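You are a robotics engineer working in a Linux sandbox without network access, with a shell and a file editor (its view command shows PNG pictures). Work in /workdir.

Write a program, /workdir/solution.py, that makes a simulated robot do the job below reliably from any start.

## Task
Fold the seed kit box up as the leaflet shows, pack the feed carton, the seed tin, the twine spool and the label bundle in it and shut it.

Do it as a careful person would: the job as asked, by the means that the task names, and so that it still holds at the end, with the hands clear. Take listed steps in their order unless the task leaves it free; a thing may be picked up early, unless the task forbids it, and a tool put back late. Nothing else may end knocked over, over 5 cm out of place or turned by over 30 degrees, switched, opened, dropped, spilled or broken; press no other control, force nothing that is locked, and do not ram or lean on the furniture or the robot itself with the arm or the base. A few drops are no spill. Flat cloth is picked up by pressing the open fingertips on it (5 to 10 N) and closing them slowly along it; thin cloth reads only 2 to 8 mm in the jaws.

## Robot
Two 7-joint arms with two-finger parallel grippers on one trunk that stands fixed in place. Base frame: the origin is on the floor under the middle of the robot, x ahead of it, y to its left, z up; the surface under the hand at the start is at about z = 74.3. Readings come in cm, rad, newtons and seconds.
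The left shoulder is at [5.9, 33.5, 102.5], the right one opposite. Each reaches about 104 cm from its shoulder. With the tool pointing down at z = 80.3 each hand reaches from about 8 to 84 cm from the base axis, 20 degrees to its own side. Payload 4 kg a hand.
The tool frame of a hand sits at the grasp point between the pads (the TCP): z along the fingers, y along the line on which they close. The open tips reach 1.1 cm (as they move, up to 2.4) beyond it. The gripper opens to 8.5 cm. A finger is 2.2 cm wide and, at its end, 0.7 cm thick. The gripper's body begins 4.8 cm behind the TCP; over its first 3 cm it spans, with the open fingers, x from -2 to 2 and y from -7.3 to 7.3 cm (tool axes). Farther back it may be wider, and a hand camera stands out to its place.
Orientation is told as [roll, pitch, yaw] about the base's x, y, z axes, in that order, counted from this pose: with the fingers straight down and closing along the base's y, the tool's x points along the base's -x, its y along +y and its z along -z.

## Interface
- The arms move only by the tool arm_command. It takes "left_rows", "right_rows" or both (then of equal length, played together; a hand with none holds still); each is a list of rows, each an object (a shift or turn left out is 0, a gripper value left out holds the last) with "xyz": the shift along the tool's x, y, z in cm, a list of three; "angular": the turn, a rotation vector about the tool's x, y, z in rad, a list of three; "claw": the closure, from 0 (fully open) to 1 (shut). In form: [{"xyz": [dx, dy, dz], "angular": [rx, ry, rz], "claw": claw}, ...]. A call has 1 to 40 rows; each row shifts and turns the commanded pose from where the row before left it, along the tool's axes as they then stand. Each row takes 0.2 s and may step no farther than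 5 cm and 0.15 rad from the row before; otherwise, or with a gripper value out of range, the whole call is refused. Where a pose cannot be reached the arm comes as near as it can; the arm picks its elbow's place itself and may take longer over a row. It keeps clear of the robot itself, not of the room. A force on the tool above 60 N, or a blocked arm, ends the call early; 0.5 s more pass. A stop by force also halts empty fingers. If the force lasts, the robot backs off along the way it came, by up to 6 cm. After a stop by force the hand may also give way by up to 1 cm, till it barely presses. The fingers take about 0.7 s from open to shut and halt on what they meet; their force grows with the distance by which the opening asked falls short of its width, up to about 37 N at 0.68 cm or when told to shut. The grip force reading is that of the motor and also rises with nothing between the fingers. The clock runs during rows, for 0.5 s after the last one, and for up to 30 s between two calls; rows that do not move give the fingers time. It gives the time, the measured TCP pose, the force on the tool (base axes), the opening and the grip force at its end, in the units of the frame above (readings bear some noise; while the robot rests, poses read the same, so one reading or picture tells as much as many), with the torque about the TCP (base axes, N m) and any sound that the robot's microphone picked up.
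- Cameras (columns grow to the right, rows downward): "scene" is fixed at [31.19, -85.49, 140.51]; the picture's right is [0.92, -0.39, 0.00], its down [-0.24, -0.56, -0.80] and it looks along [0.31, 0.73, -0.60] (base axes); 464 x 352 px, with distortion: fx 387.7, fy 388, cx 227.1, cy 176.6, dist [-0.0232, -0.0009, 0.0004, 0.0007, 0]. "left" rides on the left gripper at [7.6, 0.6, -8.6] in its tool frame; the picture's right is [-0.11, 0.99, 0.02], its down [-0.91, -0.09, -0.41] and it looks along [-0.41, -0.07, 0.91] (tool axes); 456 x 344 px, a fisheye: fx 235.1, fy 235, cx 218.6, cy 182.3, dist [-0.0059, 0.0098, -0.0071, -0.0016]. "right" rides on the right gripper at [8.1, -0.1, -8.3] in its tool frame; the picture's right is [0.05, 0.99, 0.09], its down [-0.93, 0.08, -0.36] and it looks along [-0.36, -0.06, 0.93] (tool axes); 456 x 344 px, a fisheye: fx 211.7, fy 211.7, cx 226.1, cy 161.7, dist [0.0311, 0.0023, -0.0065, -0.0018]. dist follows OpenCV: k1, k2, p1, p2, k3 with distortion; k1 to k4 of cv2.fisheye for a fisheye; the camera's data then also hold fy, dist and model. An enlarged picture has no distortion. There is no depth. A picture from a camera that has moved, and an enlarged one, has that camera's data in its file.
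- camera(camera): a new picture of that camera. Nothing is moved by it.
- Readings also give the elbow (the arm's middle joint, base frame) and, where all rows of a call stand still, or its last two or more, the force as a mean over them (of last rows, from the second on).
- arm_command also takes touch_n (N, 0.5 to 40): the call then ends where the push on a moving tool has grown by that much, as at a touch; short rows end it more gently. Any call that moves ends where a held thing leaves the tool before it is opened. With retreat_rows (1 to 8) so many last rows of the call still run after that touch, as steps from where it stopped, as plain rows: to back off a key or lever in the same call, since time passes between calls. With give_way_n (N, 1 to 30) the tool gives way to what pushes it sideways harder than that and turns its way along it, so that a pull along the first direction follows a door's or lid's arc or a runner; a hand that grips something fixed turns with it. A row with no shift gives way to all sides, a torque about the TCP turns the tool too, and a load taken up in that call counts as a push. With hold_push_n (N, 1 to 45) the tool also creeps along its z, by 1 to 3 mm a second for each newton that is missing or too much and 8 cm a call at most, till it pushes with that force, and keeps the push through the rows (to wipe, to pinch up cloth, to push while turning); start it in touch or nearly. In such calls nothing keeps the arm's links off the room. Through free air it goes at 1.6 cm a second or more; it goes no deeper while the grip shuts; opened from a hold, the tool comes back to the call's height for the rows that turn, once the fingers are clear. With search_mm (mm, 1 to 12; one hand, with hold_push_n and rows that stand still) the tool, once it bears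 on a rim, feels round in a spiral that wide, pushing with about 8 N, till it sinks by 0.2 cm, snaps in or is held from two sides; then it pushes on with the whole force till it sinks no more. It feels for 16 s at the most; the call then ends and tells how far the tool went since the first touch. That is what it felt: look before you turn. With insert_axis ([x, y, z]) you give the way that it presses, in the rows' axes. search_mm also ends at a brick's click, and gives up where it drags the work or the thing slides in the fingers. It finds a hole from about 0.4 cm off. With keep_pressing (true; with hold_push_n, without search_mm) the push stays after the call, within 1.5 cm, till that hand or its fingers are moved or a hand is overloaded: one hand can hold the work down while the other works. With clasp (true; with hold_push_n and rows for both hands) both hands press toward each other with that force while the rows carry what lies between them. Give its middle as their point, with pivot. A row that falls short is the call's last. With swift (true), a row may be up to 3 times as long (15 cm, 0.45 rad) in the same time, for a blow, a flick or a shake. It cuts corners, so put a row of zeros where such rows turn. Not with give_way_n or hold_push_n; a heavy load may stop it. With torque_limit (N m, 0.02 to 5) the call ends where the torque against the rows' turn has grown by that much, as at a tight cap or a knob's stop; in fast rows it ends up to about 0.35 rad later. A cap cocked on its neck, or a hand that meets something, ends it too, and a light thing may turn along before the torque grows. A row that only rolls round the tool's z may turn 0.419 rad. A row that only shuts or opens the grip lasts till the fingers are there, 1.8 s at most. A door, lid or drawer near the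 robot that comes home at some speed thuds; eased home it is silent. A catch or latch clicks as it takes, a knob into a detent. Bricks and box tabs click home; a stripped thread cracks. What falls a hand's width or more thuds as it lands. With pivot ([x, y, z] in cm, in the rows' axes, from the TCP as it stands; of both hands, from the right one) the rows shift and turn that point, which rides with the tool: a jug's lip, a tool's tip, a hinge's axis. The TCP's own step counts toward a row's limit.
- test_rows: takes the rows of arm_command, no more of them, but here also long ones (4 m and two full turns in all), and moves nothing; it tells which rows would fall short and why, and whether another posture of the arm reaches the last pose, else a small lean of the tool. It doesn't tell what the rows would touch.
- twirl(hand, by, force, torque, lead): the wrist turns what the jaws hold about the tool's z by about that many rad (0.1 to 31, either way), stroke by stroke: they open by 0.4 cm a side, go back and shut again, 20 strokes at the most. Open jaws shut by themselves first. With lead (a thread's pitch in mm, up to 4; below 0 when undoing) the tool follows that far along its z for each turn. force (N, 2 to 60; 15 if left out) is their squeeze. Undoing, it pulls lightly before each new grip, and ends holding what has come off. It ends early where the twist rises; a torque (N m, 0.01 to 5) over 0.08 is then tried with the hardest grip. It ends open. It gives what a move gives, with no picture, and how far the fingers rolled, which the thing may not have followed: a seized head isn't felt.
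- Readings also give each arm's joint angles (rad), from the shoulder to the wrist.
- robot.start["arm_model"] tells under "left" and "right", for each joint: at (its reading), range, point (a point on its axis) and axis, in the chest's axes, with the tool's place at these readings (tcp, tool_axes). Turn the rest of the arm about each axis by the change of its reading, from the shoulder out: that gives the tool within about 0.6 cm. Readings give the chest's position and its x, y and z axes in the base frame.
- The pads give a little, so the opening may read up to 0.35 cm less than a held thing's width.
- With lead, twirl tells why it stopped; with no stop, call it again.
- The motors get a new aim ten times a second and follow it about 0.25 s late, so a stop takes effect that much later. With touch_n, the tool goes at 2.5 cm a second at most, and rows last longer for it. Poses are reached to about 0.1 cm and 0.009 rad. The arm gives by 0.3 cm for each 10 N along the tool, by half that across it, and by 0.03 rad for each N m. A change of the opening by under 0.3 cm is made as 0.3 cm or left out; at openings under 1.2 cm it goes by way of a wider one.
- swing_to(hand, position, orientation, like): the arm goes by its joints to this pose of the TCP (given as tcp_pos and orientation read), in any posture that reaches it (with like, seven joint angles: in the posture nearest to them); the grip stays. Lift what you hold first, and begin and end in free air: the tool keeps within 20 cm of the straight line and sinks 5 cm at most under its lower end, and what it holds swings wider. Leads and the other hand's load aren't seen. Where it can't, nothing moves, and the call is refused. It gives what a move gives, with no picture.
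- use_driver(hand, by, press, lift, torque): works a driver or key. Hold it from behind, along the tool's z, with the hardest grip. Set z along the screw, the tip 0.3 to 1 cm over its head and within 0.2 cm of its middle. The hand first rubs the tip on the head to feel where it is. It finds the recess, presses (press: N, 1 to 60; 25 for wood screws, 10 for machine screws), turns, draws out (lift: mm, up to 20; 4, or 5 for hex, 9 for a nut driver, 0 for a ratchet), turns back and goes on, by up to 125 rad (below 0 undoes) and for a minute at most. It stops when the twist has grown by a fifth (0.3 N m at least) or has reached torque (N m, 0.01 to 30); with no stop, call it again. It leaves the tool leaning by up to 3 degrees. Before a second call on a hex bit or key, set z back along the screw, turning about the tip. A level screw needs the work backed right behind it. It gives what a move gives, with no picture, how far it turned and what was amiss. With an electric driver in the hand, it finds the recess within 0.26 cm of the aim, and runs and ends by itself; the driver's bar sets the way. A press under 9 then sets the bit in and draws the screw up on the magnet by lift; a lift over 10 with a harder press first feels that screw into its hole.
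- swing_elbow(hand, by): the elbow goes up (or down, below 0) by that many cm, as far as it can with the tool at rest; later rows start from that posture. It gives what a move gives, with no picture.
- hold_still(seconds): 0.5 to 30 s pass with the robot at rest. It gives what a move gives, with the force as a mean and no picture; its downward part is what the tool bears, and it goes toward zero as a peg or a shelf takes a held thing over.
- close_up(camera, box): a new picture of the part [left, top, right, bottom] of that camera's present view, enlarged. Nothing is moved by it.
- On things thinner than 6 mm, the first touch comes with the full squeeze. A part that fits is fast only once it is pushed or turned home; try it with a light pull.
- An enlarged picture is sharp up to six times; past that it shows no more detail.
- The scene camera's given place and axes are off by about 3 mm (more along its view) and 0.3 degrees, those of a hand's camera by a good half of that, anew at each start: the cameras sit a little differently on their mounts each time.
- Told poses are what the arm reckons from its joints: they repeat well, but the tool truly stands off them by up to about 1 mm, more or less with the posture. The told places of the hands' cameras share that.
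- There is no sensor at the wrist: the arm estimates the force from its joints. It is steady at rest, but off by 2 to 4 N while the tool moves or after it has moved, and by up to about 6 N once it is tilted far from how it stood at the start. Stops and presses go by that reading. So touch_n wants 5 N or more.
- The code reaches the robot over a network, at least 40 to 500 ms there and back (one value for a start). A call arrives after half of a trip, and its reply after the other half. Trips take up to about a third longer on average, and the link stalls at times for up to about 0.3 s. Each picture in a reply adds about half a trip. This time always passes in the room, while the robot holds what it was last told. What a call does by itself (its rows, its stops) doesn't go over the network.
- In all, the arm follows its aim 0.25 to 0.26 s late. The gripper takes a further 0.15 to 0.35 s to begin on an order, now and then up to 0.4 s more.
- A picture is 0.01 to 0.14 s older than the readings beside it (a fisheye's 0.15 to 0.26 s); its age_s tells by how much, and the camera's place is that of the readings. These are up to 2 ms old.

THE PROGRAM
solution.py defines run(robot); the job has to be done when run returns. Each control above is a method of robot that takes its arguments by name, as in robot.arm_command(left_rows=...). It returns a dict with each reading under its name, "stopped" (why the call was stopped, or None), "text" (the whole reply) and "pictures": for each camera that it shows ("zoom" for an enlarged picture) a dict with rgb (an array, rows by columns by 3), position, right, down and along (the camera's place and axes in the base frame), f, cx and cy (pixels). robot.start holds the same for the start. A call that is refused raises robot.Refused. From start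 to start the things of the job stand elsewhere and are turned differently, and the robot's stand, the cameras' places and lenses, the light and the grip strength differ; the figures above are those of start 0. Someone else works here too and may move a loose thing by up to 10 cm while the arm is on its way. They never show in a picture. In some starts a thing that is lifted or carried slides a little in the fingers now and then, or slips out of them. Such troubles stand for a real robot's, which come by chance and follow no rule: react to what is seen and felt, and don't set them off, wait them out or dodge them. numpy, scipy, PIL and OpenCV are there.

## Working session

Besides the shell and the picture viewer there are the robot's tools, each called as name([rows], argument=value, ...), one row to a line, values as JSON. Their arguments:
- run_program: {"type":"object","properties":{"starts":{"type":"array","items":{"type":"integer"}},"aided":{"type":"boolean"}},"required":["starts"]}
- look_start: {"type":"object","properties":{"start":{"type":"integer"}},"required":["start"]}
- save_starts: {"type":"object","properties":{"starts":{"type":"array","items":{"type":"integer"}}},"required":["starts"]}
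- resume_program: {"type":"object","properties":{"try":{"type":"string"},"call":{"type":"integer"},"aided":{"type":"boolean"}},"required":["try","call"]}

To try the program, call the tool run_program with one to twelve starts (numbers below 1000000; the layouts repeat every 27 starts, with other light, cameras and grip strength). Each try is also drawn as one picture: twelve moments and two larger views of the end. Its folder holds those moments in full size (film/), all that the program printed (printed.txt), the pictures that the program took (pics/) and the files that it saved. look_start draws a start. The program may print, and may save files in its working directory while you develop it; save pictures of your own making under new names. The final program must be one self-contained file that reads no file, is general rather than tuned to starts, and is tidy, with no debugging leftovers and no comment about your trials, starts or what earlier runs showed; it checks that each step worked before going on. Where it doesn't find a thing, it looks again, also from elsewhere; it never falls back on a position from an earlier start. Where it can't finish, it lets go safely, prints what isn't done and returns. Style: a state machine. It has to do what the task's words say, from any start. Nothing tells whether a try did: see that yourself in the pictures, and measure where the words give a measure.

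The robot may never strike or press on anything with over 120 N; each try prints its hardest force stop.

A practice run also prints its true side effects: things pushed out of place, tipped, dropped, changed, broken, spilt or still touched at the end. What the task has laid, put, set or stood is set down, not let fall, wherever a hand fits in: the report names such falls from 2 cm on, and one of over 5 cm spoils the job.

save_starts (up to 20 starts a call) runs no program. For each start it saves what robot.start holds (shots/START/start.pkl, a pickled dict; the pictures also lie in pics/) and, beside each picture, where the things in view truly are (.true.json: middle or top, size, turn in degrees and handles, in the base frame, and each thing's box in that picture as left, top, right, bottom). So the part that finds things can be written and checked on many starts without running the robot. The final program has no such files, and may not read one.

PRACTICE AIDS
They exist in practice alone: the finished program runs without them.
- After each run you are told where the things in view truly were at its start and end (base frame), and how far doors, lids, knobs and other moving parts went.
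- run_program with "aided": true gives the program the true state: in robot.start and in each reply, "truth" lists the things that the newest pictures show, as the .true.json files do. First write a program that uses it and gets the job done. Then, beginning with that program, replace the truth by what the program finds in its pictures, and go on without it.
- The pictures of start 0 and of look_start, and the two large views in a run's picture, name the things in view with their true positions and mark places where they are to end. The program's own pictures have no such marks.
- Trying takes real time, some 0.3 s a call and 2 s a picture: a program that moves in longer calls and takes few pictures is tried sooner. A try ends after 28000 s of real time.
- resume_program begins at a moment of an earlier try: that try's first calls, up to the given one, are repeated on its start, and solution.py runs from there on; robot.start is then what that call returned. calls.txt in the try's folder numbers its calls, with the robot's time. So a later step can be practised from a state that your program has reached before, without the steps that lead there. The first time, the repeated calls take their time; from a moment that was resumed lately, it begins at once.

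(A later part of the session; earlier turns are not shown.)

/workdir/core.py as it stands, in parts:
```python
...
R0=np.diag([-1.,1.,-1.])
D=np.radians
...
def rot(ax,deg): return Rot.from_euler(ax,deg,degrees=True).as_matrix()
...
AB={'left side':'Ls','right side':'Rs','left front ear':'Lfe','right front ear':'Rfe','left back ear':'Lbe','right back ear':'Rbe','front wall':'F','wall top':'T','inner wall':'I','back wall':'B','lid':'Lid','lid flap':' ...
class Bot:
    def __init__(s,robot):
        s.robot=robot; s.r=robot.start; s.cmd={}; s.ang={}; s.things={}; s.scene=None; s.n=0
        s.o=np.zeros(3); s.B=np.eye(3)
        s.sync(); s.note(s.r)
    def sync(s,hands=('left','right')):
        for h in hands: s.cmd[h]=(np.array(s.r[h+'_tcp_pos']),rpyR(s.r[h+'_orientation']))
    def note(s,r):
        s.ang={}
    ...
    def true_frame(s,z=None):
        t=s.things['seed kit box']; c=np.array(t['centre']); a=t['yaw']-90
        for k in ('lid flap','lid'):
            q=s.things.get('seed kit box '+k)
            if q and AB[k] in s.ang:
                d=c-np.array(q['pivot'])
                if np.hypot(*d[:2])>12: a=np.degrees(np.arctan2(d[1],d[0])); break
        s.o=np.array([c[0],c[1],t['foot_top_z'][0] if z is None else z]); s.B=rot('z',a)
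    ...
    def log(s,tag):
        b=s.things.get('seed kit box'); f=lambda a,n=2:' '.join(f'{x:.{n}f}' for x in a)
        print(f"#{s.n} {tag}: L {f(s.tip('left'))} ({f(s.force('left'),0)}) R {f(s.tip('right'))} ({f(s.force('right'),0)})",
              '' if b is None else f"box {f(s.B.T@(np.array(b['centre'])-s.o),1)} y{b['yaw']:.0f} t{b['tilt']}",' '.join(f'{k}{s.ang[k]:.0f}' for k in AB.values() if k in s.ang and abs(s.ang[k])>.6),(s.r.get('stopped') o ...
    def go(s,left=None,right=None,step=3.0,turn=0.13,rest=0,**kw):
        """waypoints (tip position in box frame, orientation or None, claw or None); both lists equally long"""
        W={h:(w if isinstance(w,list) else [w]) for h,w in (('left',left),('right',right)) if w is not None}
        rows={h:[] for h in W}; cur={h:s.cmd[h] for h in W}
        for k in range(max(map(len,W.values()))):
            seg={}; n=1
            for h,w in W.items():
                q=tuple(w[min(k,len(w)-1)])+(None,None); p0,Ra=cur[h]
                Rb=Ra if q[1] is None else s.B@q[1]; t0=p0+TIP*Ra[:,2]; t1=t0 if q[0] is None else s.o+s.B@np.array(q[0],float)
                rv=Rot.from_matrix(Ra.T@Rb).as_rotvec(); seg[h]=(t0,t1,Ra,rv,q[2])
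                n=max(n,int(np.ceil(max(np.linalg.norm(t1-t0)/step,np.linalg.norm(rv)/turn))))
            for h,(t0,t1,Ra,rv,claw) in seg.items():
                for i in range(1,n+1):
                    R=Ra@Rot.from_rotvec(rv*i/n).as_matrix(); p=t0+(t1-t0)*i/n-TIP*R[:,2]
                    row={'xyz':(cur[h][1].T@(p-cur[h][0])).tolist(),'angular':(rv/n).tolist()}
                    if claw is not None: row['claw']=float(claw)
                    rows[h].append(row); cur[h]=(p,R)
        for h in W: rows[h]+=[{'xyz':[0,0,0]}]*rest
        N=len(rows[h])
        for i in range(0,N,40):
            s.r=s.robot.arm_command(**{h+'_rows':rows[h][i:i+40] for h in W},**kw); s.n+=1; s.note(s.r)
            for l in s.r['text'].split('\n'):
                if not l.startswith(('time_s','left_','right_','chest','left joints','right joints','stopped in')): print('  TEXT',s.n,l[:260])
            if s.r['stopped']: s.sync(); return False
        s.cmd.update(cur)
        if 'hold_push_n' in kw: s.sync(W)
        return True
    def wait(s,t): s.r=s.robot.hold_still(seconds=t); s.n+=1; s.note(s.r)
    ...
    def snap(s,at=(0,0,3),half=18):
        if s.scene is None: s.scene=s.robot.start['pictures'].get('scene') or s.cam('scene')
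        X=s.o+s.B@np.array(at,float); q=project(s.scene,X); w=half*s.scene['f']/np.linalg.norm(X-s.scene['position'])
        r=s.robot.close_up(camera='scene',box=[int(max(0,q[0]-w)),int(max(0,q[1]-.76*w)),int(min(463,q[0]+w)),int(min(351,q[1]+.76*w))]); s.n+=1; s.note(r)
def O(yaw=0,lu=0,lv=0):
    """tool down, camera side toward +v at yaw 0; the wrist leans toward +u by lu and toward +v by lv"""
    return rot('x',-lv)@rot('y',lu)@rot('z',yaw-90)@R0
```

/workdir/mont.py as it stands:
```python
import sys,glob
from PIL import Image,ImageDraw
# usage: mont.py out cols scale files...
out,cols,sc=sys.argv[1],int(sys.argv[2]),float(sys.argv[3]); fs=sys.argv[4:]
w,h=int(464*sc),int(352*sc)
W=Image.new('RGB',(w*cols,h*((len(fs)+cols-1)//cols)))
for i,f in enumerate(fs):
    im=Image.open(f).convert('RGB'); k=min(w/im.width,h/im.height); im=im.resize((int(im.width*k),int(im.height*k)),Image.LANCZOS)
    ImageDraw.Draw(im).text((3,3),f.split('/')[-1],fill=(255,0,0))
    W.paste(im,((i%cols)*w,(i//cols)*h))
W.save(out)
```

```bash
cd /workdir
cat > steps.py <<'E'
def low(R): return abs(R[2,0])*1.05+abs(R[2,1])*.4
def shift(b,x,y,a):
    Ol,Or=O(0,25,8),O(0,-25,8)
    b.go(left=([-15.0,13,8],Ol,1),right=([-14.6,-13,8],Or,1))
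    z=low(Ol)
    b.go(left=[([-15.0,14.5,1],),([-15.0,14.5,z],),([-14.5,12.6,z],)],right=[([-15,-14.5,1],),([-15,-14.5,z],),([-14.3,-12.6,z],)],step=1);b.log('notch')
    b.o=np.array([x,y,b.o[2]]);b.B=rot('z',a)
    b.go(left=([-14.5,12.6,z],Ol),right=([-14.3,-12.6,z],Or),step=.8,turn=.04);b.log('moved')
    b.go(left=[([-15,14,z],),([-15,14,8],)],right=[([-15,-14,z],),([-15,-14,8],)],step=1.5);b.log('off')
def hold(b,h,u,v,R,d=1.2):
    b.go(**{h:[([u,v,8],R,1),([u,v,.8],)]},step=2)
    b.go(**{h:([u,v,.27+low(R)-d],)},step=.4);b.log('hold')
def side_pose(s,th,u,yaw,lu,pre=0,m=1.1):
    tilt=np.interp(th,[30,80],[15,0]); t=D(th)
    if th<=90:
        L=5.32-pre
        v=9.65+L*np.cos(t)+.135*np.sin(t)-m*np.sin(D(tilt)); z=.135+L*np.sin(t)-.135*np.cos(t)-m*np.cos(D(tilt))
    else:
        L=5.32-m; v=9.65+L*np.cos(t)+.135*np.sin(t); z=.135+L*np.sin(t)-.135*np.cos(t)
    return ([u,s*(v+1.05*np.cos(D(tilt))),z-1.05*np.sin(D(tilt))],O(yaw,lu,s*tilt))
def near_side(b,to=(106,)):
    b.go(left=([0,18,8],O(0,15,15)))
    hold(b,'right',0,-4,O(0,-25))
    p,R=side_pose(1,0,0,0,15)
    b.go(left=([0,17.5,p[2]],R),step=1.5)
    b.go(left=[side_pose(1,th,0,0,15,np.interp(th,[20,60],[.5,0])) for th in range(0,81,8)],step=1);b.log('80')
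    for th in to:
        b.go(left=[side_pose(1,a,0,0,15) for a in np.linspace(80,th,4)],step=1);b.log(th)
        b.go(left=([0,14,4.5],),step=1);b.log('rel')
    b.go(left=([0,14,9],))
def far_side(b,to=(106,)):
    b.go(right=([0,-4,3],),step=1)
    b.go(left=[([10,12,9],),([10,-12,9],),([0,-17,8],O(0,15,0))])
    b.true_frame()
    hold(b,'right',0,3,O(0,-25))
    R=O(0,15);z=low(R)-.2;push=.6
    b.go(left=[([0,-17,1],R)],step=1.5)
    b.go(left=[([0,-17,z],R),([0,-16.02+push,z],)],step=.4);b.log('in')
    W=[]
    for a in (2,4,6,8,11,14,18,22,27,32,38,45):
        t1=15*min(1,a/14)
        W.append(([0,-(9.65+1.05+(5.32-push)*np.cos(D(a))),z+5.1*np.sin(D(a))-1.05*np.sin(D(t1))],O(0,15,-t1)))
    b.go(left=W,step=.6);b.log('lifted')
    p,R=side_pose(-1,25,0,0,15)
    b.go(left=[([0,-17,2.5],),([0,-17,p[2]],)],step=1);b.log('rel')
    b.go(left=[side_pose(-1,th,0,0,15,np.interp(th,[20,60],[.3,0])) for th in range(24,81,8)],step=1);b.log('80')
    for th in to:
        b.go(left=[side_pose(-1,a,0,0,15) for a in np.linspace(80,th,4)],step=1);b.log(th)
        b.go(left=([0,-14,4.5],),step=1);b.log('rel')
    b.go(left=([0,-14,9],))
def ear(b,h,e,s,to=112,r=4.2):
    R=O(0,e*10); W=[]
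    for a in np.linspace(-12,to,10):
        d=np.array([e*np.cos(D(a)),-s*np.sin(D(a)),0]); n=np.array([e*np.sin(D(a)),s*np.cos(D(a)),0])
        W.append((np.array([e*7.83,s*9.65,2.5])+r*d+n*(.135+1.05*abs(n[1])+.9*abs(n[0])),R))
    b.go(**{h:[(W[0][0]+[0,s,6],R),(W[0][0]+[0,s,0],)]})
    b.go(**{h:W},step=1.2);b.log('ear')
    b.go(**{h:[(W[-1][0]+[e*2.5,0,0],),(W[-1][0]+[e*2.5,0,6],)]},step=1.5);b.log('rel')
E
cat > exp.py <<'E'
def run(robot):
    b=Bot(robot); b.true_frame()
    shift(b,51,3,87)
    b.true_frame()
    near_side(b,(90,98,106))
    b.snap((0,-6,0),16)
    far_side(b,(106,))
    b.snap((0,0,0),18)
    b.true_frame()
    ear(b,'left',1,-1);ear(b,'left',1,1)
    b.wait(20);b.log('w')
    b.go(right=[([0,3,8],),([-14,3,9],)])
    hold(b,'left',0,0,O(0,25))
    ear(b,'right',-1,1);ear(b,'right',-1,-1)
    b.snap((0,0,0),18)
E
cat core.py steps.py exp.py > solution.py
```

```text
(no output)
```

run_program(starts=[17], aided=true)

```text
start 17: the program ran to its end; ended at 120 s after 47 calls; force stops 2, the hardest at 89 N; side effects: kit box is still touched; picture: runs/011_start17/film.png
truly, at the start (base frame, cm): seed kit box middle [60.4, 3.7, 74.1], turned 163.0 degrees; feed carton middle [70.6, 27.3, 75.0], turned 174.0 degrees; seed kit box inside top [60.4, 3.5, 74.3], turned 163.0 degrees; seed tin middle [48.3, 33.0, 75.0], turned 90.0 degrees; twine spool middle [72.2, -20.5, 74.9], turned 4.0 degrees; label bundle middle [47.0, -36.2, 74.8], turned 128.0 degrees; seed kit box lid flap middle [51.3, -25.9, 74.1], turned to 0.0 degrees (shut 90.0, open 0.0); seed kit box lid middle [54.2, -16.5, 74.1], turned to 0.0 degrees (shut 90.0, open 0.0); seed kit box right lid wing middle [43.4, -13.5, 74.1], turned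 to 0.0 degrees (shut 90.0, open 0.0); seed kit box right front ear middle [51.8, 17.6, 74.1], turned to -0.0 degrees (shut 90.0, open 0.0); seed kit box left lid wing middle [64.9, -20.1, 74.1], turned to 0.0 degrees (shut 90.0, open 0.0); seed kit box back wall middle [57.2, -6.7, 74.1], turned to -0.0 degrees (shut 90.0, open 0.0); seed kit box right side middle [48.6, 7.3, 74.1], turned to 0.0 degrees (shut 90.0, open 0.0); seed kit box inner wall middle [65.3, 19.7, 74.1], turned to -0.0 degrees (shut 90.0, open 0.0); seed kit box wall top middle [64.5, 16.9, 74.1], turned to -0.0 degrees (shut 90.0, open 0.0); seed kit box front wall middle [63.6, 14.0, 74.1], turned to -0.0 degrees (shut 90.0, open 0.0)
truly, at the end (base frame, cm): seed kit box middle [58.4, 3.7, 74.1], turned 161.0 degrees; feed carton middle [70.6, 27.3, 75.0], turned 174.0 degrees; seed kit box inside top [58.3, 3.5, 74.3], turned 161.0 degrees; seed tin middle [48.3, 33.0, 75.0], turned 90.0 degrees; twine spool middle [72.2, -20.5, 74.9], turned 4.0 degrees; label bundle middle [47.0, -36.2, 74.8], turned 128.0 degrees; seed kit box front wall middle [61.8, 13.9, 74.1], turned to 0.0 degrees (shut 90.0, open 0.0); seed kit box back wall middle [54.9, -6.6, 74.1], turned to 0.0 degrees (shut 90.0, open 0.0); seed kit box right side middle [46.7, 7.6, 74.1], turned to 0.0 degrees (shut 90.0, open 0.0); seed kit box left side middle [70.0, -0.3, 74.1], turned to 0.0 degrees (shut 90.0, open 0.0); seed kit box left back ear middle [66.6, -10.4, 74.1], turned to 0.0 degrees (shut 90.0, open 0.0); seed kit box wall top middle [62.8, 16.8, 74.1], turned to -0.1 degrees (shut 90.0, open 0.0); seed kit box lid middle [51.6, -16.3, 74.1], turned to -0.0 degrees (shut 90.0, open 0.0); seed kit box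 right front ear middle [50.1, 17.8, 74.1], turned to -0.0 degrees (shut 90.0, open 0.0); seed kit box left front ear middle [73.4, 9.9, 74.1], turned to 0.0 degrees (shut 90.0, open 0.0); seed kit box inner wall middle [63.7, 19.6, 74.1], turned to 0.1 degrees (shut 90.0, open 0.0)
truly, parts that move: seed kit box lid flap turns from 90 (shut) to 0 (open) degrees: 0 at the start, 0 to 0 on the way, 0 at the end; seed kit box lid turns from 90 (shut) to 0 (open) degrees: 0 at the start, 0 to 0 on the way, -0 at the end; seed kit box right lid wing turns from 90 (shut) to 0 (open) degrees: 0 at the start, 0 to 0 on the way, 0 at the end; seed kit box right front ear turns from 90 (shut) to 0 (open) degrees: -0 at the start, -0 to -0 on the way, -0 at the end; seed kit box left lid wing turns from 90 (shut) to 0 (open) degrees: 0 at the start, 0 to 0 on the way, 0 at the end; seed kit box back wall turns from 90 (shut) to 0 (open) degrees: -0 at the start, -0 to -0 on the way, 0 at the end; seed kit box right side turns from 90 (shut) to 0 (open) degrees: 0 at the start, 0 to 0 on the way, 0 at the end; seed kit box inner wall turns from 90 (shut) to 0 (open) degrees: -0 at the start, -0 to 0.1 on the way, 0.1 at the end
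d)
  TEXT 24 stops so far: 1, the hardest at 63 N
#24 lifted: L 7.36 -11.96 0.95 (1 -1 1) R 0.11 2.88 0.31 (-7 3 18) box 0.1 0.0 0.1 y161 t0  
  TEXT 25 left hand out of reach, approached as far as the arm can: row 1 (row 1: joint 7 at its end (1 is at the shoulder); short by 0.7 cm and 0.0 rad)
  TEXT 25 stops so far: 1, the hardest at 63 N
#25 rel: L 7.36 -12.01 0.88 (1 -1 1) R 0.12 2.88 0.31 (-7 3 18) box 0.1 0.0 0.1 y161 t0  
  TEXT 26 stops so far: 1, the hardest at 63 N
#26 80: L 7.31 -6.18 3.07 (0 -1 1) R 0.12 2.87 0.31 (-7 2 19) box 0.1 0.0 0.1 y161 t0  
  TEXT 27 stops so far: 1, the hardest at 63 N
#27 106: L 7.22 -4.14 2.66 (1 -1 0) R 0.13 2.88 0.31 (-6 2 18) box 0.1 0.0 0.1 y161 t0  
  TEXT 28 stops so far: 1, the hardest at 63 N
#28 rel: L 7.28 -8.29 3.82 (1 0 0) R 0.13 2.87 0.31 (-6 3 18) box 0.1 0.0 0.1 y161 t0  
  TEXT 29 stops so far: 1, the hardest at 63 N
  TEXT 31 stops so far: 1, the hardest at 63 N
  TEXT 32 stops so far: 1, the hardest at 63 N
#32 ear: L 15.04 -0.19 0.49 (5 -0 6) R 0.06 2.82 0.29 (-5 2 18) box 0.0 0.0 0.1 y161 t0  
  TEXT 33 stops so far: 1, the hardest at 63 N
#33 rel: L 17.26 1.17 5.99 (2 -1 0) R 0.06 2.82 0.29 (-6 2 18) box 0.0 0.0 0.1 y161 t0  
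  TEXT 34 stops so far: 2, the hardest at 89 N
  TEXT 35 stops so far: 2, the hardest at 89 N
#35 ear: L 7.54 5.20 2.63 (1 0 -0) R 0.17 2.75 0.40 (-3 1 3) box 0.1 -0.1 0.1 y161 t0  
  TEXT 36 stops so far: 2, the hardest at 89 N
#36 rel: L 10.01 5.29 8.61 (1 0 0) R 0.18 2.74 0.39 (-3 1 2) box 0.1 -0.1 0.1 y161 t0  
#37 w: L 10.00 5.27 8.60 (1 -0 0) R 0.19 2.73 0.39 (-3 1 3) box 0.1 -0.1 0.1 y161 t0  
  TEXT 38 stops so far: 2, the hardest at 89 N
  TEXT 39 stops so far: 2, the hardest at 89 N
  TEXT 40 stops so far: 2, the hardest at 89 N
#40 hold: L 0.00 -0.01 0.31 (2 4 16) R -14.01 2.97 8.87 (-0 -0 -1) box 0.1 -0.1 0.1 y161 t0  
  TEXT 41 stops so far: 2, the hardest at 89 N
  TEXT 42 stops so far: 2, the hardest at 89 N
#42 ear: L -0.00 -0.02 0.31 (1 4 15) R -7.58 5.28 2.34 (-2 -1 -1) box 0.1 -0.1 0.1 y161 t0  
  TEXT 43 stops so far: 2, the hardest at 89 N
#43 rel: L -0.00 -0.02 0.31 (2 4 16) R -10.08 5.27 8.47 (-1 0 -2) box 0.1 -0.1 0.1 y161 t0  
  TEXT 44 stops so far: 2, the hardest at 89 N
  TEXT 45 stops so far: 2, the hardest at 89 N
#45 ear: L -0.01 -0.03 0.31 (1 4 16) R -7.51 -5.24 2.42 (-1 0 -1) box 0.2 -0.2 0.1 y161 t0  
  TEXT 46 stops so far: 2, the hardest at 89 N
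#46 rel: L -0.01 -0.03 0.31 (1 4 15) R -9.98 -5.26 8.44 (-1 1 -3) box 0.2 -0.2 0.1 y161 t0
```

```bash
cd /workdir; grep -v "stops so far" runs/011*/printed.txt | head -24 | cut -c1-250; python3 mont.py v/m.png 3 1 $(ls runs/011*/film/*.png | sed -n '2,3p') $(ls runs/011*/pics/*zoom.png | head -1)
```

```text
#2 notch: L -14.48 12.67 0.30 (0 -0 0) R -14.26 -12.60 0.28 (-1 -1 -2) box 0.0 0.0 0.1 y163 t0  
#3 moved: L -14.42 12.59 0.37 (1 -1 2) R -14.32 -12.77 0.48 (-2 -4 2) box 1.5 -6.7 0.1 y160 t0  
#4 off: L -14.98 13.98 8.05 (1 -0 -1) R -15.02 -14.03 8.01 (-1 1 -3) box 0.9 -7.0 0.1 y161 t0  
#7 hold: L -0.00 18.02 8.01 (1 0 0) R 0.13 -4.09 0.30 (-5 3 15) box 0.0 -0.1 0.1 y161 t0  
#9 80: L -0.21 17.73 0.28 (-0 3 5) R 0.13 -4.18 0.42 (-2 2 3) box 0.0 -0.1 0.1 y161 t0  stopped in row 4 (left hand): the force on the tool passed its limit at 63 N (the readings are from after the 
#10 90: L 0.30 10.69 4.21 (1 0 2) R 0.16 -4.21 0.41 (-1 2 3) box 0.1 -0.2 0.1 y161 t0  
#11 rel: L 0.34 13.86 4.40 (1 0 1) R 0.16 -4.21 0.41 (-1 1 3) box 0.1 -0.2 0.1 y161 t0  
#12 98: L 0.31 10.12 4.23 (0 1 1) R 0.16 -4.21 0.41 (-2 2 3) box 0.1 -0.2 0.1 y161 t0  
#13 rel: L 0.33 13.88 4.42 (0 -0 0) R 0.16 -4.22 0.41 (-1 1 3) box 0.1 -0.2 0.1 y161 t0  
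#14 106: L 0.28 9.55 4.11 (1 0 0) R 0.16 -4.22 0.41 (-1 2 3) box 0.1 -0.2 0.1 y161 t0  
#15 rel: L 0.37 13.88 4.44 (2 -0 1) R 0.17 -4.21 0.41 (-2 1 3) box 0.1 -0.2 0.1 y161 t0  
  TEXT 19 left hand out of reach, approached as far as the arm can: row 15 (row 15: joint 7 at its end (1 is at the shoulder); short by 2.2 cm and 0.0 rad)
#21 hold: L 7.44 -13.29 8.73 (1 1 1) R 0.08 2.90 0.31 (-7 3 19) box 0.1 0.0 0.1 y161 t0  
#23 in: L 7.39 -11.97 0.71 (1 -0 0) R 0.09 2.89 0.31 (-7 3 19) box 0.1 0.0 0.1 y161 t0  
  TEXT 24 left hand out of reach, approached as far as the arm can: row 5 (row 5: joint 7 at its end (1 is at the shoulder); short by 0.2 cm and 0.052 rad)
#24 lifted: L 7.36 -11.96 0.95 (1 -1 1) R 0.11 2.88 0.31 (-7 3 18) box 0.1 0.0 0.1 y161 t0  
  TEXT 25 left hand out of reach, approached as far as the arm can: row 1 (row 1: joint 7 at its end (1 is at the shoulder); short by 0.7 cm and 0.0 rad)
#25 rel: L 7.36 -12.01 0.88 (1 -1 1) R 0.12 2.88 0.31 (-7 3 18) box 0.1 0.0 0.1 y161 t0  
#26 80: L 7.31 -6.18 3.07 (0 -1 1) R 0.12 2.87 0.31 (-7 2 19) box 0.1 0.0 0.1 y161 t0  
#27 106: L 7.22 -4.14 2.66 (1 -1 0) R 0.13 2.88 0.31 (-6 2 18) box 0.1 0.0 0.1 y161 t0  
#28 rel: L 7.28 -8.29 3.82 (1 0 0) R 0.13 2.87 0.31 (-6 3 18) box 0.1 0.0 0.1 y161 t0  
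#32 ear: L 15.04 -0.19 0.49 (5 -0 6) R 0.06 2.82 0.29 (-5 2 18) box 0.0 0.0 0.1 y161 t0  
#33 rel: L 17.26 1.17 5.99 (2 -1 0) R 0.06 2.82 0.29 (-6 2 18) box 0.0 0.0 0.1 y161 t0  
#35 ear: L 7.54 5.20 2.63 (1 0 -0) R 0.17 2.75 0.40 (-3 1 3) box 0.1 -0.1 0.1 y161 t0  
```

View /workdir/v/m.png

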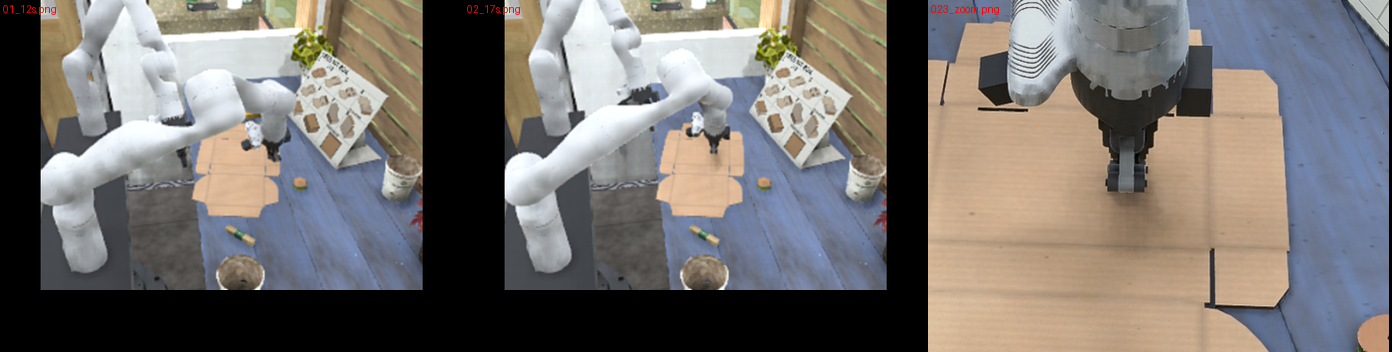

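```bash
cd /workdir
python3 - <<'E'
s=open('core.py').read()
s=s.replace("'stopped in'))","'stopped in','stops so far'))")
s=s.replace("""            if s.r['stopped']: s.sync(); return False
""","""            if 'out of reach' in s.r['text'] or 'short by' in s.r['text'] or (s.r['stopped'] and 'touch_n' not in kw): s.log('ABORT'); s.snap(half=30); raise Abort
            if s.r['stopped']: s.sync(); return False
""").replace("TIP=2.4\n","TIP=2.4\nclass Abort(Exception): pass\ndef run(robot):\n    try: main(Bot(robot))\n    except Abort: pass\n")
s=s.replace("""                rv=Rot.from_matrix(Ra.T@Rb).as_rotvec(); seg""","""                rv=Rot.from_matrix(Ra.T@Rb).as_rotvec()
                sg=1 if h=='left' else -1; ya,yb=[(sg*heading(R)+40)%360 for R in (Ra,Rb)]
                if abs(ya-yb)>150 and (Ra@rv)[2]*sg*(yb-ya)<0: rv=rv*(1-2*np.pi/np.linalg.norm(rv))
                seg""")
s=s.replace("class Bot:","""def heading(R):
    q=Rot.from_matrix(R@R0).as_quat(); return np.degrees(2*np.arctan2(q[2],q[3]))
class Bot:""")
open('core.py','w').write(s)
s=open('steps.py').read()
i,j=s.index('def shift'),s.index('def hold')
s=s[:i]+'''def shift(b,x,y,a):
    Ol,Or=O(20),O(-20); z=-.2
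    b.go(left=([-15.6,13.6,8],Ol,1),right=([-15.6,-13.6,8],Or,1))
    b.go(left=([-15.6,13.6,.7],),right=([-15.6,-13.6,.7],),step=1.5)
    b.go(left=[([-15.6,13.6,z],),([-14.7,12.1,z],)],right=[([-15.6,-13.6,z],),([-14.7,-12.1,z],)],step=.4);b.log('notch')
    b.o=np.array([x,y,b.o[2]]);b.B=rot('z',a)
    b.go(left=([-14.7,12.1,z],Ol),right=([-14.7,-12.1,z],Or),step=.8,turn=.04);b.log('moved')
    b.go(left=[([-15.4,13.6,z],),([-15.4,13.6,8],)],right=[([-15.4,-13.6,z],),([-15.4,-13.6,8],)],step=1.5);b.log('off')
    if np.hypot(*(b.things['seed kit box']['centre']-b.o)[:2])>1: raise Abort
'''+s[j:]
s=s.replace("b.go(left=([0,18,8],O(0,15,15)))\n    hold(b,'right',0,-4,O(0,-25))","b.go(left=([0,18,8],O(180,15,15)),right=([-10,-8,8],O(-180,-25)))\n    hold(b,'right',0,-4,O(-180,-25))")
s=s.replace("side_pose(1,0,0,0,15)","side_pose(1,0,0,180,15)").replace("side_pose(1,th,0,0,","side_pose(1,th,0,180,").replace("side_pose(1,a,0,0,","side_pose(1,a,0,180,")
s=s.replace("([10,-12,9],),([0,-17,8],O(0,15,0))","([10,-12,9],O(10,15)),([0,-17,8],)").replace("hold(b,'right',0,3,O(0,-25))","hold(b,'right',0,3,O(-180,-25))").replace("R=O(0,15);z=low(R)-.2","R=O(10,15);z=low(R)-.25").replace("O(0,15,-t1)","O(10,15,-t1)")
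s=s.replace("side_pose(-1,25,0,0,","side_pose(-1,25,0,10,").replace("side_pose(-1,th,0,0,","side_pose(-1,th,0,10,").replace("side_pose(-1,a,0,0,","side_pose(-1,a,0,10,").replace("R=O(0,e*10); W=[]","R=O(180 if s>0 else 10*e,e*10); W=[]")
open('steps.py','w').write(s)
s=open('exp.py').read()
s=s.replace("def run(robot):\n    b=Bot(robot); ","def main(b):\n    ").replace("O(0,25)","O(180,25)")
open('exp.py','w').write(s)
E
cat core.py steps.py exp.py > solution.py
```

```text
(no output)
```

run_program(starts=[17], aided=true)

```text
start 17: the program ran to its end; ended at 13 s after 5 calls; force stops 0; side effects: none; picture: runs/012_start17/film.png
truly, at the start (base frame, cm): seed kit box middle [60.4, 3.7, 74.1], turned 163.0 degrees; feed carton middle [70.6, 27.3, 75.0], turned 174.0 degrees; seed kit box inside top [60.4, 3.5, 74.3], turned 163.0 degrees; seed tin middle [48.3, 33.0, 75.0], turned 90.0 degrees; twine spool middle [72.2, -20.5, 74.9], turned 4.0 degrees; label bundle middle [47.0, -36.2, 74.8], turned 128.0 degrees; seed kit box lid flap middle [51.3, -25.9, 74.1], turned to 0.0 degrees (shut 90.0, open 0.0); seed kit box lid middle [54.2, -16.5, 74.1], turned to 0.0 degrees (shut 90.0, open 0.0); seed kit box right lid wing middle [43.4, -13.5, 74.1], turned to 0.0 degrees (shut 90.0, open 0.0); seed kit box right front ear middle [51.8, 17.6, 74.1], turned to -0.0 degrees (shut 90.0, open 0.0); seed kit box left lid wing middle [64.9, -20.1, 74.1], turned to 0.0 degrees (shut 90.0, open 0.0); seed kit box back wall middle [57.2, -6.7, 74.1], turned to -0.0 degrees (shut 90.0, open 0.0); seed kit box right side middle [48.6, 7.3, 74.1], turned to 0.0 degrees (shut 90.0, open 0.0); seed kit box inner wall middle [65.3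, 19.7, 74.1], turned to -0.0 degrees (shut 90.0, open 0.0); seed kit box wall top middle [64.5, 16.9, 74.1], turned to -0.0 degrees (shut 90.0, open 0.0); seed kit box front wall middle [63.6, 14.0, 74.1], turned to -0.0 degrees (shut 90.0, open 0.0)
truly, at the end (base frame, cm): seed kit box middle [52.2, 2.1, 74.1], turned 177.0 degrees; feed carton middle [70.6, 27.3, 75.0], turned 174.0 degrees; seed kit box inside top [52.2, 1.9, 74.3], turned 177.0 degrees; seed tin middle [48.3, 33.0, 75.0], turned 90.0 degrees; twine spool middle [72.2, -20.5, 74.9], turned 4.0 degrees; label bundle middle [47.0, -36.2, 74.8], turned 128.0 degrees; seed kit box left back ear middle [63.9, -9.3, 74.1], turned to 0.1 degrees (shut 90.0, open 0.0); seed kit box right back ear middle [39.4, -8.0, 74.1], turned to 0.0 degrees (shut 90.0, open 0.0); seed kit box left lid wing middle [62.3, -19.9, 74.1], turned to 0.0 degrees (shut 90.0, open 0.0); seed kit box right lid wing middle [39.9, -18.7, 74.1], turned to 0.0 degrees (shut 90.0, open 0.0); seed kit box back wall middle [51.6, -8.7, 74.1], turned to 0.0 degrees (shut 90.0, open 0.0); seed kit box lid middle [51.1, -19.0, 74.1], turned to 0.0 degrees (shut 90.0, open 0.0); seed kit box left side middle [64.5, 1.5, 74.1], turned to 0.0 degrees (shut 90.0, open 0.0); seed kit box right side middle [39.9, 2.8, 74.1], turned to -0.0 degrees (shut 90.0, open 0.0); seed kit box lid flap middle [50.6, -28.8, 74.1], turned to -0.0 degrees (shut 90.0, open 0.0); seed kit box left front ear middle [65.0, 12.2, 74.1], turned to 0.3 degrees (shut 90.0, open 0.0)
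truly, parts that move: seed kit box lid flap turns from 90 (shut) to 0 (open) degrees: 0 at the start, 0 to 0 on the way, -0 at the end; seed kit box lid turns from 90 (shut) to 0 (open) degrees: 0 at the start, 0 to 0 on the way, 0 at the end; seed kit box right lid wing turns from 90 (shut) to 0 (open) degrees: 0 at the start, 0 to 0 on the way, 0 at the end; seed kit box right front ear turns from 90 (shut) to 0 (open) degrees: -0 at the start, -0 to -0 on the way, 0 at the end; seed kit box left lid wing turns from 90 (shut) to 0 (open) degrees: 0 at the start, 0 to 0 on the way, 0 at the end; seed kit box back wall turns from 90 (shut) to 0 (open) degrees: -0 at the start, -0 to -0 on the way, 0 at the end; seed kit box right side turns from 90 (shut) to 0 (open) degrees: 0 at the start, 0 to 0 on the way, -0 at the end; seed kit box inner wall turns from 90 (shut) to 0 (open) degrees: -0 at the start, -0 to -0 on the way, -0 at the end
#3 notch: L -14.77 12.25 -0.04 (0 1 4) R -14.75 -12.24 -0.04 (-3 -2 2) box -0.0 0.1 0.1 y163 t0  
#4 moved: L -14.75 12.12 -0.04 (2 -0 3) R -14.72 -12.17 -0.04 (-1 -3 2) box 0.0 0.0 0.1 y177 t0  
#5 off: L -15.38 13.66 8.15 (1 -1 1) R -15.45 -13.65 8.16 (-0 -1 -2) box -0.8 -1.2 0.1 y177 t0
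```

```bash
cd /workdir; sed -i 's/-14.7,12.1,/-14.95,12.65,/g; s/-14.7,-12.1,/-14.95,-12.65,/g' steps.py; cat core.py steps.py exp.py > solution.py
```

```text
(no output)
```

run_program(starts=[17], aided=true)

```text
start 17: the program ran to its end; ended at 12 s after 5 calls; force stops 0; side effects: none; picture: runs/013_start17/film.png
truly, at the start (base frame, cm): seed kit box middle [60.4, 3.7, 74.1], turned 163.0 degrees; feed carton middle [70.6, 27.3, 75.0], turned 174.0 degrees; seed kit box inside top [60.4, 3.5, 74.3], turned 163.0 degrees; seed tin middle [48.3, 33.0, 75.0], turned 90.0 degrees; twine spool middle [72.2, -20.5, 74.9], turned 4.0 degrees; label bundle middle [47.0, -36.2, 74.8], turned 128.0 degrees; seed kit box lid flap middle [51.3, -25.9, 74.1], turned to 0.0 degrees (shut 90.0, open 0.0); seed kit box lid middle [54.2, -16.5, 74.1], turned to 0.0 degrees (shut 90.0, open 0.0); seed kit box right lid wing middle [43.4, -13.5, 74.1], turned to 0.0 degrees (shut 90.0, open 0.0); seed kit box right front ear middle [51.8, 17.6, 74.1], turned to -0.0 degrees (shut 90.0, open 0.0); seed kit box left lid wing middle [64.9, -20.1, 74.1], turned to 0.0 degrees (shut 90.0, open 0.0); seed kit box back wall middle [57.2, -6.7, 74.1], turned to -0.0 degrees (shut 90.0, open 0.0); seed kit box right side middle [48.6, 7.3, 74.1], turned to 0.0 degrees (shut 90.0, open 0.0); seed kit box inner wall middle [65.3, 19.7, 74.1], turned to -0.0 degrees (shut 90.0, open 0.0); seed kit box wall top middle [64.5, 16.9, 74.1], turned to -0.0 degrees (shut 90.0, open 0.0); seed kit box front wall middle [63.6, 14.0, 74.1], turned to -0.0 degrees (shut 90.0, open 0.0)
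truly, at the end (base frame, cm): seed kit box middle [52.2, 3.2, 74.1], turned 175.0 degrees; feed carton middle [70.6, 27.3, 75.0], turned 174.0 degrees; seed kit box inside top [52.2, 3.0, 74.3], turned 175.0 degrees; seed tin middle [48.3, 33.0, 75.0], turned 90.0 degrees; twine spool middle [72.2, -20.5, 74.9], turned 4.0 degrees; label bundle middle [47.0, -36.2, 74.8], turned 128.0 degrees; seed kit box left back ear middle [63.4, -8.7, 74.1], turned to 0.0 degrees (shut 90.0, open 0.0); seed kit box right back ear middle [38.9, -6.4, 74.1], turned to 0.0 degrees (shut 90.0, open 0.0); seed kit box right lid wing middle [38.9, -17.1, 74.1], turned to -0.0 degrees (shut 90.0, open 0.0); seed kit box left lid wing middle [61.3, -19.3, 74.1], turned to 0.0 degrees (shut 90.0, open 0.0); seed kit box back wall middle [51.1, -7.6, 74.1], turned to 0.0 degrees (shut 90.0, open 0.0); seed kit box lid middle [50.2, -17.9, 74.1], turned to -0.0 degrees (shut 90.0, open 0.0); seed kit box left side middle [64.4, 2.0, 74.1], turned to 0.0 degrees (shut 90.0, open 0.0); seed kit box right side middle [39.9, 4.3, 74.1], turned to 0.0 degrees (shut 90.0, open 0.0); seed kit box lid flap middle [49.2, -27.7, 74.1], turned to 0.0 degrees (shut 90.0, open 0.0); seed kit box left front ear middle [65.4, 12.7, 74.1], turned to -0.0 degrees (shut 90.0, open 0.0)
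truly, parts that move: seed kit box lid flap turns from 90 (shut) to 0 (open) degrees: 0 at the start, 0 to 0 on the way, 0 at the end; seed kit box lid turns from 90 (shut) to 0 (open) degrees: 0 at the start, 0 to 0 on the way, -0 at the end; seed kit box right lid wing turns from 90 (shut) to 0 (open) degrees: 0 at the start, 0 to 0 on the way, -0 at the end; seed kit box right front ear turns from 90 (shut) to 0 (open) degrees: -0 at the start, -0 to -0 on the way, -0 at the end; seed kit box left lid wing turns from 90 (shut) to 0 (open) degrees: 0 at the start, 0 to 0 on the way, 0 at the end; seed kit box back wall turns from 90 (shut) to 0 (open) degrees: -0 at the start, -0 to -0 on the way, 0 at the end; seed kit box right side turns from 90 (shut) to 0 (open) degrees: 0 at the start, 0 to 0 on the way, 0 at the end; seed kit box inner wall turns from 90 (shut) to 0 (open) degrees: -0 at the start, -0 to -0 on the way, -0 at the end
#3 notch: L -15.06 12.71 -0.04 (0 1 4) R -15.01 -12.73 -0.04 (-3 -2 3) box 0.0 0.0 0.1 y163 t0  
#4 moved: L -14.97 12.68 -0.05 (2 -3 4) R -15.00 -12.73 -0.03 (-1 -3 3) box 0.3 -1.1 0.1 y175 t0  
#5 off: L -15.45 13.62 8.11 (1 -1 0) R -15.47 -13.67 8.13 (0 1 -1) box 0.3 -1.2 0.1 y175 t0
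```

```bash
cd /workdir; sed -i 's/)>1: raise Abort/)>2: raise Abort/' steps.py; sed -i 's/shift(b,51,3,87)/shift(b,49.5,3,89)/' exp.py; cat core.py steps.py exp.py > solution.py
```

```text
(no output)
```

run_program(starts=[17], aided=true)

```text
start 17: the program ran to its end; ended at 12 s after 5 calls; force stops 0; side effects: none; picture: runs/014_start17/film.png
truly, at the start (base frame, cm): seed kit box middle [60.4, 3.7, 74.1], turned 163.0 degrees; feed carton middle [70.6, 27.3, 75.0], turned 174.0 degrees; seed kit box inside top [60.4, 3.5, 74.3], turned 163.0 degrees; seed tin middle [48.3, 33.0, 75.0], turned 90.0 degrees; twine spool middle [72.2, -20.5, 74.9], turned 4.0 degrees; label bundle middle [47.0, -36.2, 74.8], turned 128.0 degrees; seed kit box lid flap middle [51.3, -25.9, 74.1], turned to 0.0 degrees (shut 90.0, open 0.0); seed kit box lid middle [54.2, -16.5, 74.1], turned to 0.0 degrees (shut 90.0, open 0.0); seed kit box right lid wing middle [43.4, -13.5, 74.1], turned to 0.0 degrees (shut 90.0, open 0.0); seed kit box right front ear middle [51.8, 17.6, 74.1], turned to -0.0 degrees (shut 90.0, open 0.0); seed kit box left lid wing middle [64.9, -20.1, 74.1], turned to 0.0 degrees (shut 90.0, open 0.0); seed kit box back wall middle [57.2, -6.7, 74.1], turned to -0.0 degrees (shut 90.0, open 0.0); seed kit box right side middle [48.6, 7.3, 74.1], turned to 0.0 degrees (shut 90.0, open 0.0); seed kit box inner wall middle [65.3, 19.7, 74.1], turned to -0.0 degrees (shut 90.0, open 0.0); seed kit box wall top middle [64.5, 16.9, 74.1], turned to -0.0 degrees (shut 90.0, open 0.0); seed kit box front wall middle [63.6, 14.0, 74.1], turned to -0.0 degrees (shut 90.0, open 0.0)
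truly, at the end (base frame, cm): seed kit box middle [51.5, 2.7, 74.1], turned 176.0 degrees; feed carton middle [70.6, 27.3, 75.0], turned 174.0 degrees; seed kit box inside top [51.5, 2.6, 74.3], turned 176.0 degrees; seed tin middle [48.3, 33.0, 75.0], turned 90.0 degrees; twine spool middle [72.2, -20.5, 74.9], turned 4.0 degrees; label bundle middle [47.0, -36.2, 74.8], turned 128.0 degrees; seed kit box left back ear middle [63.0, -8.8, 74.1], turned to 0.2 degrees (shut 90.0, open 0.0); seed kit box right back ear middle [38.4, -7.1, 74.1], turned to 0.0 degrees (shut 90.0, open 0.0); seed kit box right lid wing middle [38.8, -17.9, 74.1], turned to -0.0 degrees (shut 90.0, open 0.0); seed kit box left lid wing middle [61.2, -19.5, 74.1], turned to 0.0 degrees (shut 90.0, open 0.0); seed kit box back wall middle [50.7, -8.1, 74.1], turned to 0.0 degrees (shut 90.0, open 0.0); seed kit box lid middle [50.0, -18.3, 74.1], turned to 0.0 degrees (shut 90.0, open 0.0); seed kit box left side middle [63.8, 1.9, 74.1], turned to -0.0 degrees (shut 90.0, open 0.0); seed kit box right side middle [39.2, 3.6, 74.1], turned to 0.0 degrees (shut 90.0, open 0.0); seed kit box lid flap middle [49.3, -28.2, 74.1], turned to 0.0 degrees (shut 90.0, open 0.0); seed kit box left front ear middle [64.5, 12.6, 74.1], turned to -0.0 degrees (shut 90.0, open 0.0)
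truly, parts that move: seed kit box lid flap turns from 90 (shut) to 0 (open) degrees: 0 at the start, 0 to 0 on the way, 0 at the end; seed kit box lid turns from 90 (shut) to 0 (open) degrees: 0 at the start, 0 to 0 on the way, 0 at the end; seed kit box right lid wing turns from 90 (shut) to 0 (open) degrees: 0 at the start, 0 to 0 on the way, -0 at the end; seed kit box right front ear turns from 90 (shut) to 0 (open) degrees: -0 at the start, -0 to -0 on the way, -0 at the end; seed kit box left lid wing turns from 90 (shut) to 0 (open) degrees: 0 at the start, 0 to 0 on the way, 0 at the end; seed kit box back wall turns from 90 (shut) to 0 (open) degrees: -0 at the start, -0 to -0 on the way, 0 at the end; seed kit box right side turns from 90 (shut) to 0 (open) degrees: 0 at the start, 0 to 0 on the way, 0 at the end; seed kit box inner wall turns from 90 (shut) to 0 (open) degrees: -0 at the start, -0 to -0 on the way, -0 at the end
#3 notch: L -15.06 12.71 -0.04 (0 1 4) R -15.01 -12.73 -0.04 (-3 -2 3) box 0.0 0.0 0.1 y163 t0  
#4 moved: L -14.95 12.86 -0.19 (1 1 -0) R -15.03 -12.77 -0.03 (-1 -4 2) box 0.4 -1.5 0.1 y175 t0  
#5 off: L -15.45 13.64 8.12 (1 -2 0) R -15.46 -13.59 8.10 (-0 1 -0) box -0.3 -2.0 0.1 y176 t0
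```

```bash
cd /workdir; python3 - <<'E'
s=open('steps.py').read()
s=s.replace("-14.95,-12.65,","-14.8,-12.3,")
s=s.replace("b.go(left=[([-15.4,13.6,z],),([-15.4,13.6,8],)],right=[([-15.4,-13.6,z],),([-15.4,-13.6,8],)],step=1.5);b.log('off')",
"b.go(left=[([-15.4,13.6,0],),([-15.4,13.6,1.5],),([-6,7,1.5],),([-6,7,0],)],step=1.5)\n    b.go(right=[([-15.4,-13.6,0],),([-15.4,-13.6,8],)],left=[([-6,7,0],),([-6,7,8],)],step=1.5);b.log('off')")
s=s.replace(")>2: raise",")>3: raise")
open('steps.py','w').write(s)
E
cat core.py steps.py exp.py > solution.py
```

```text
(no output)
```

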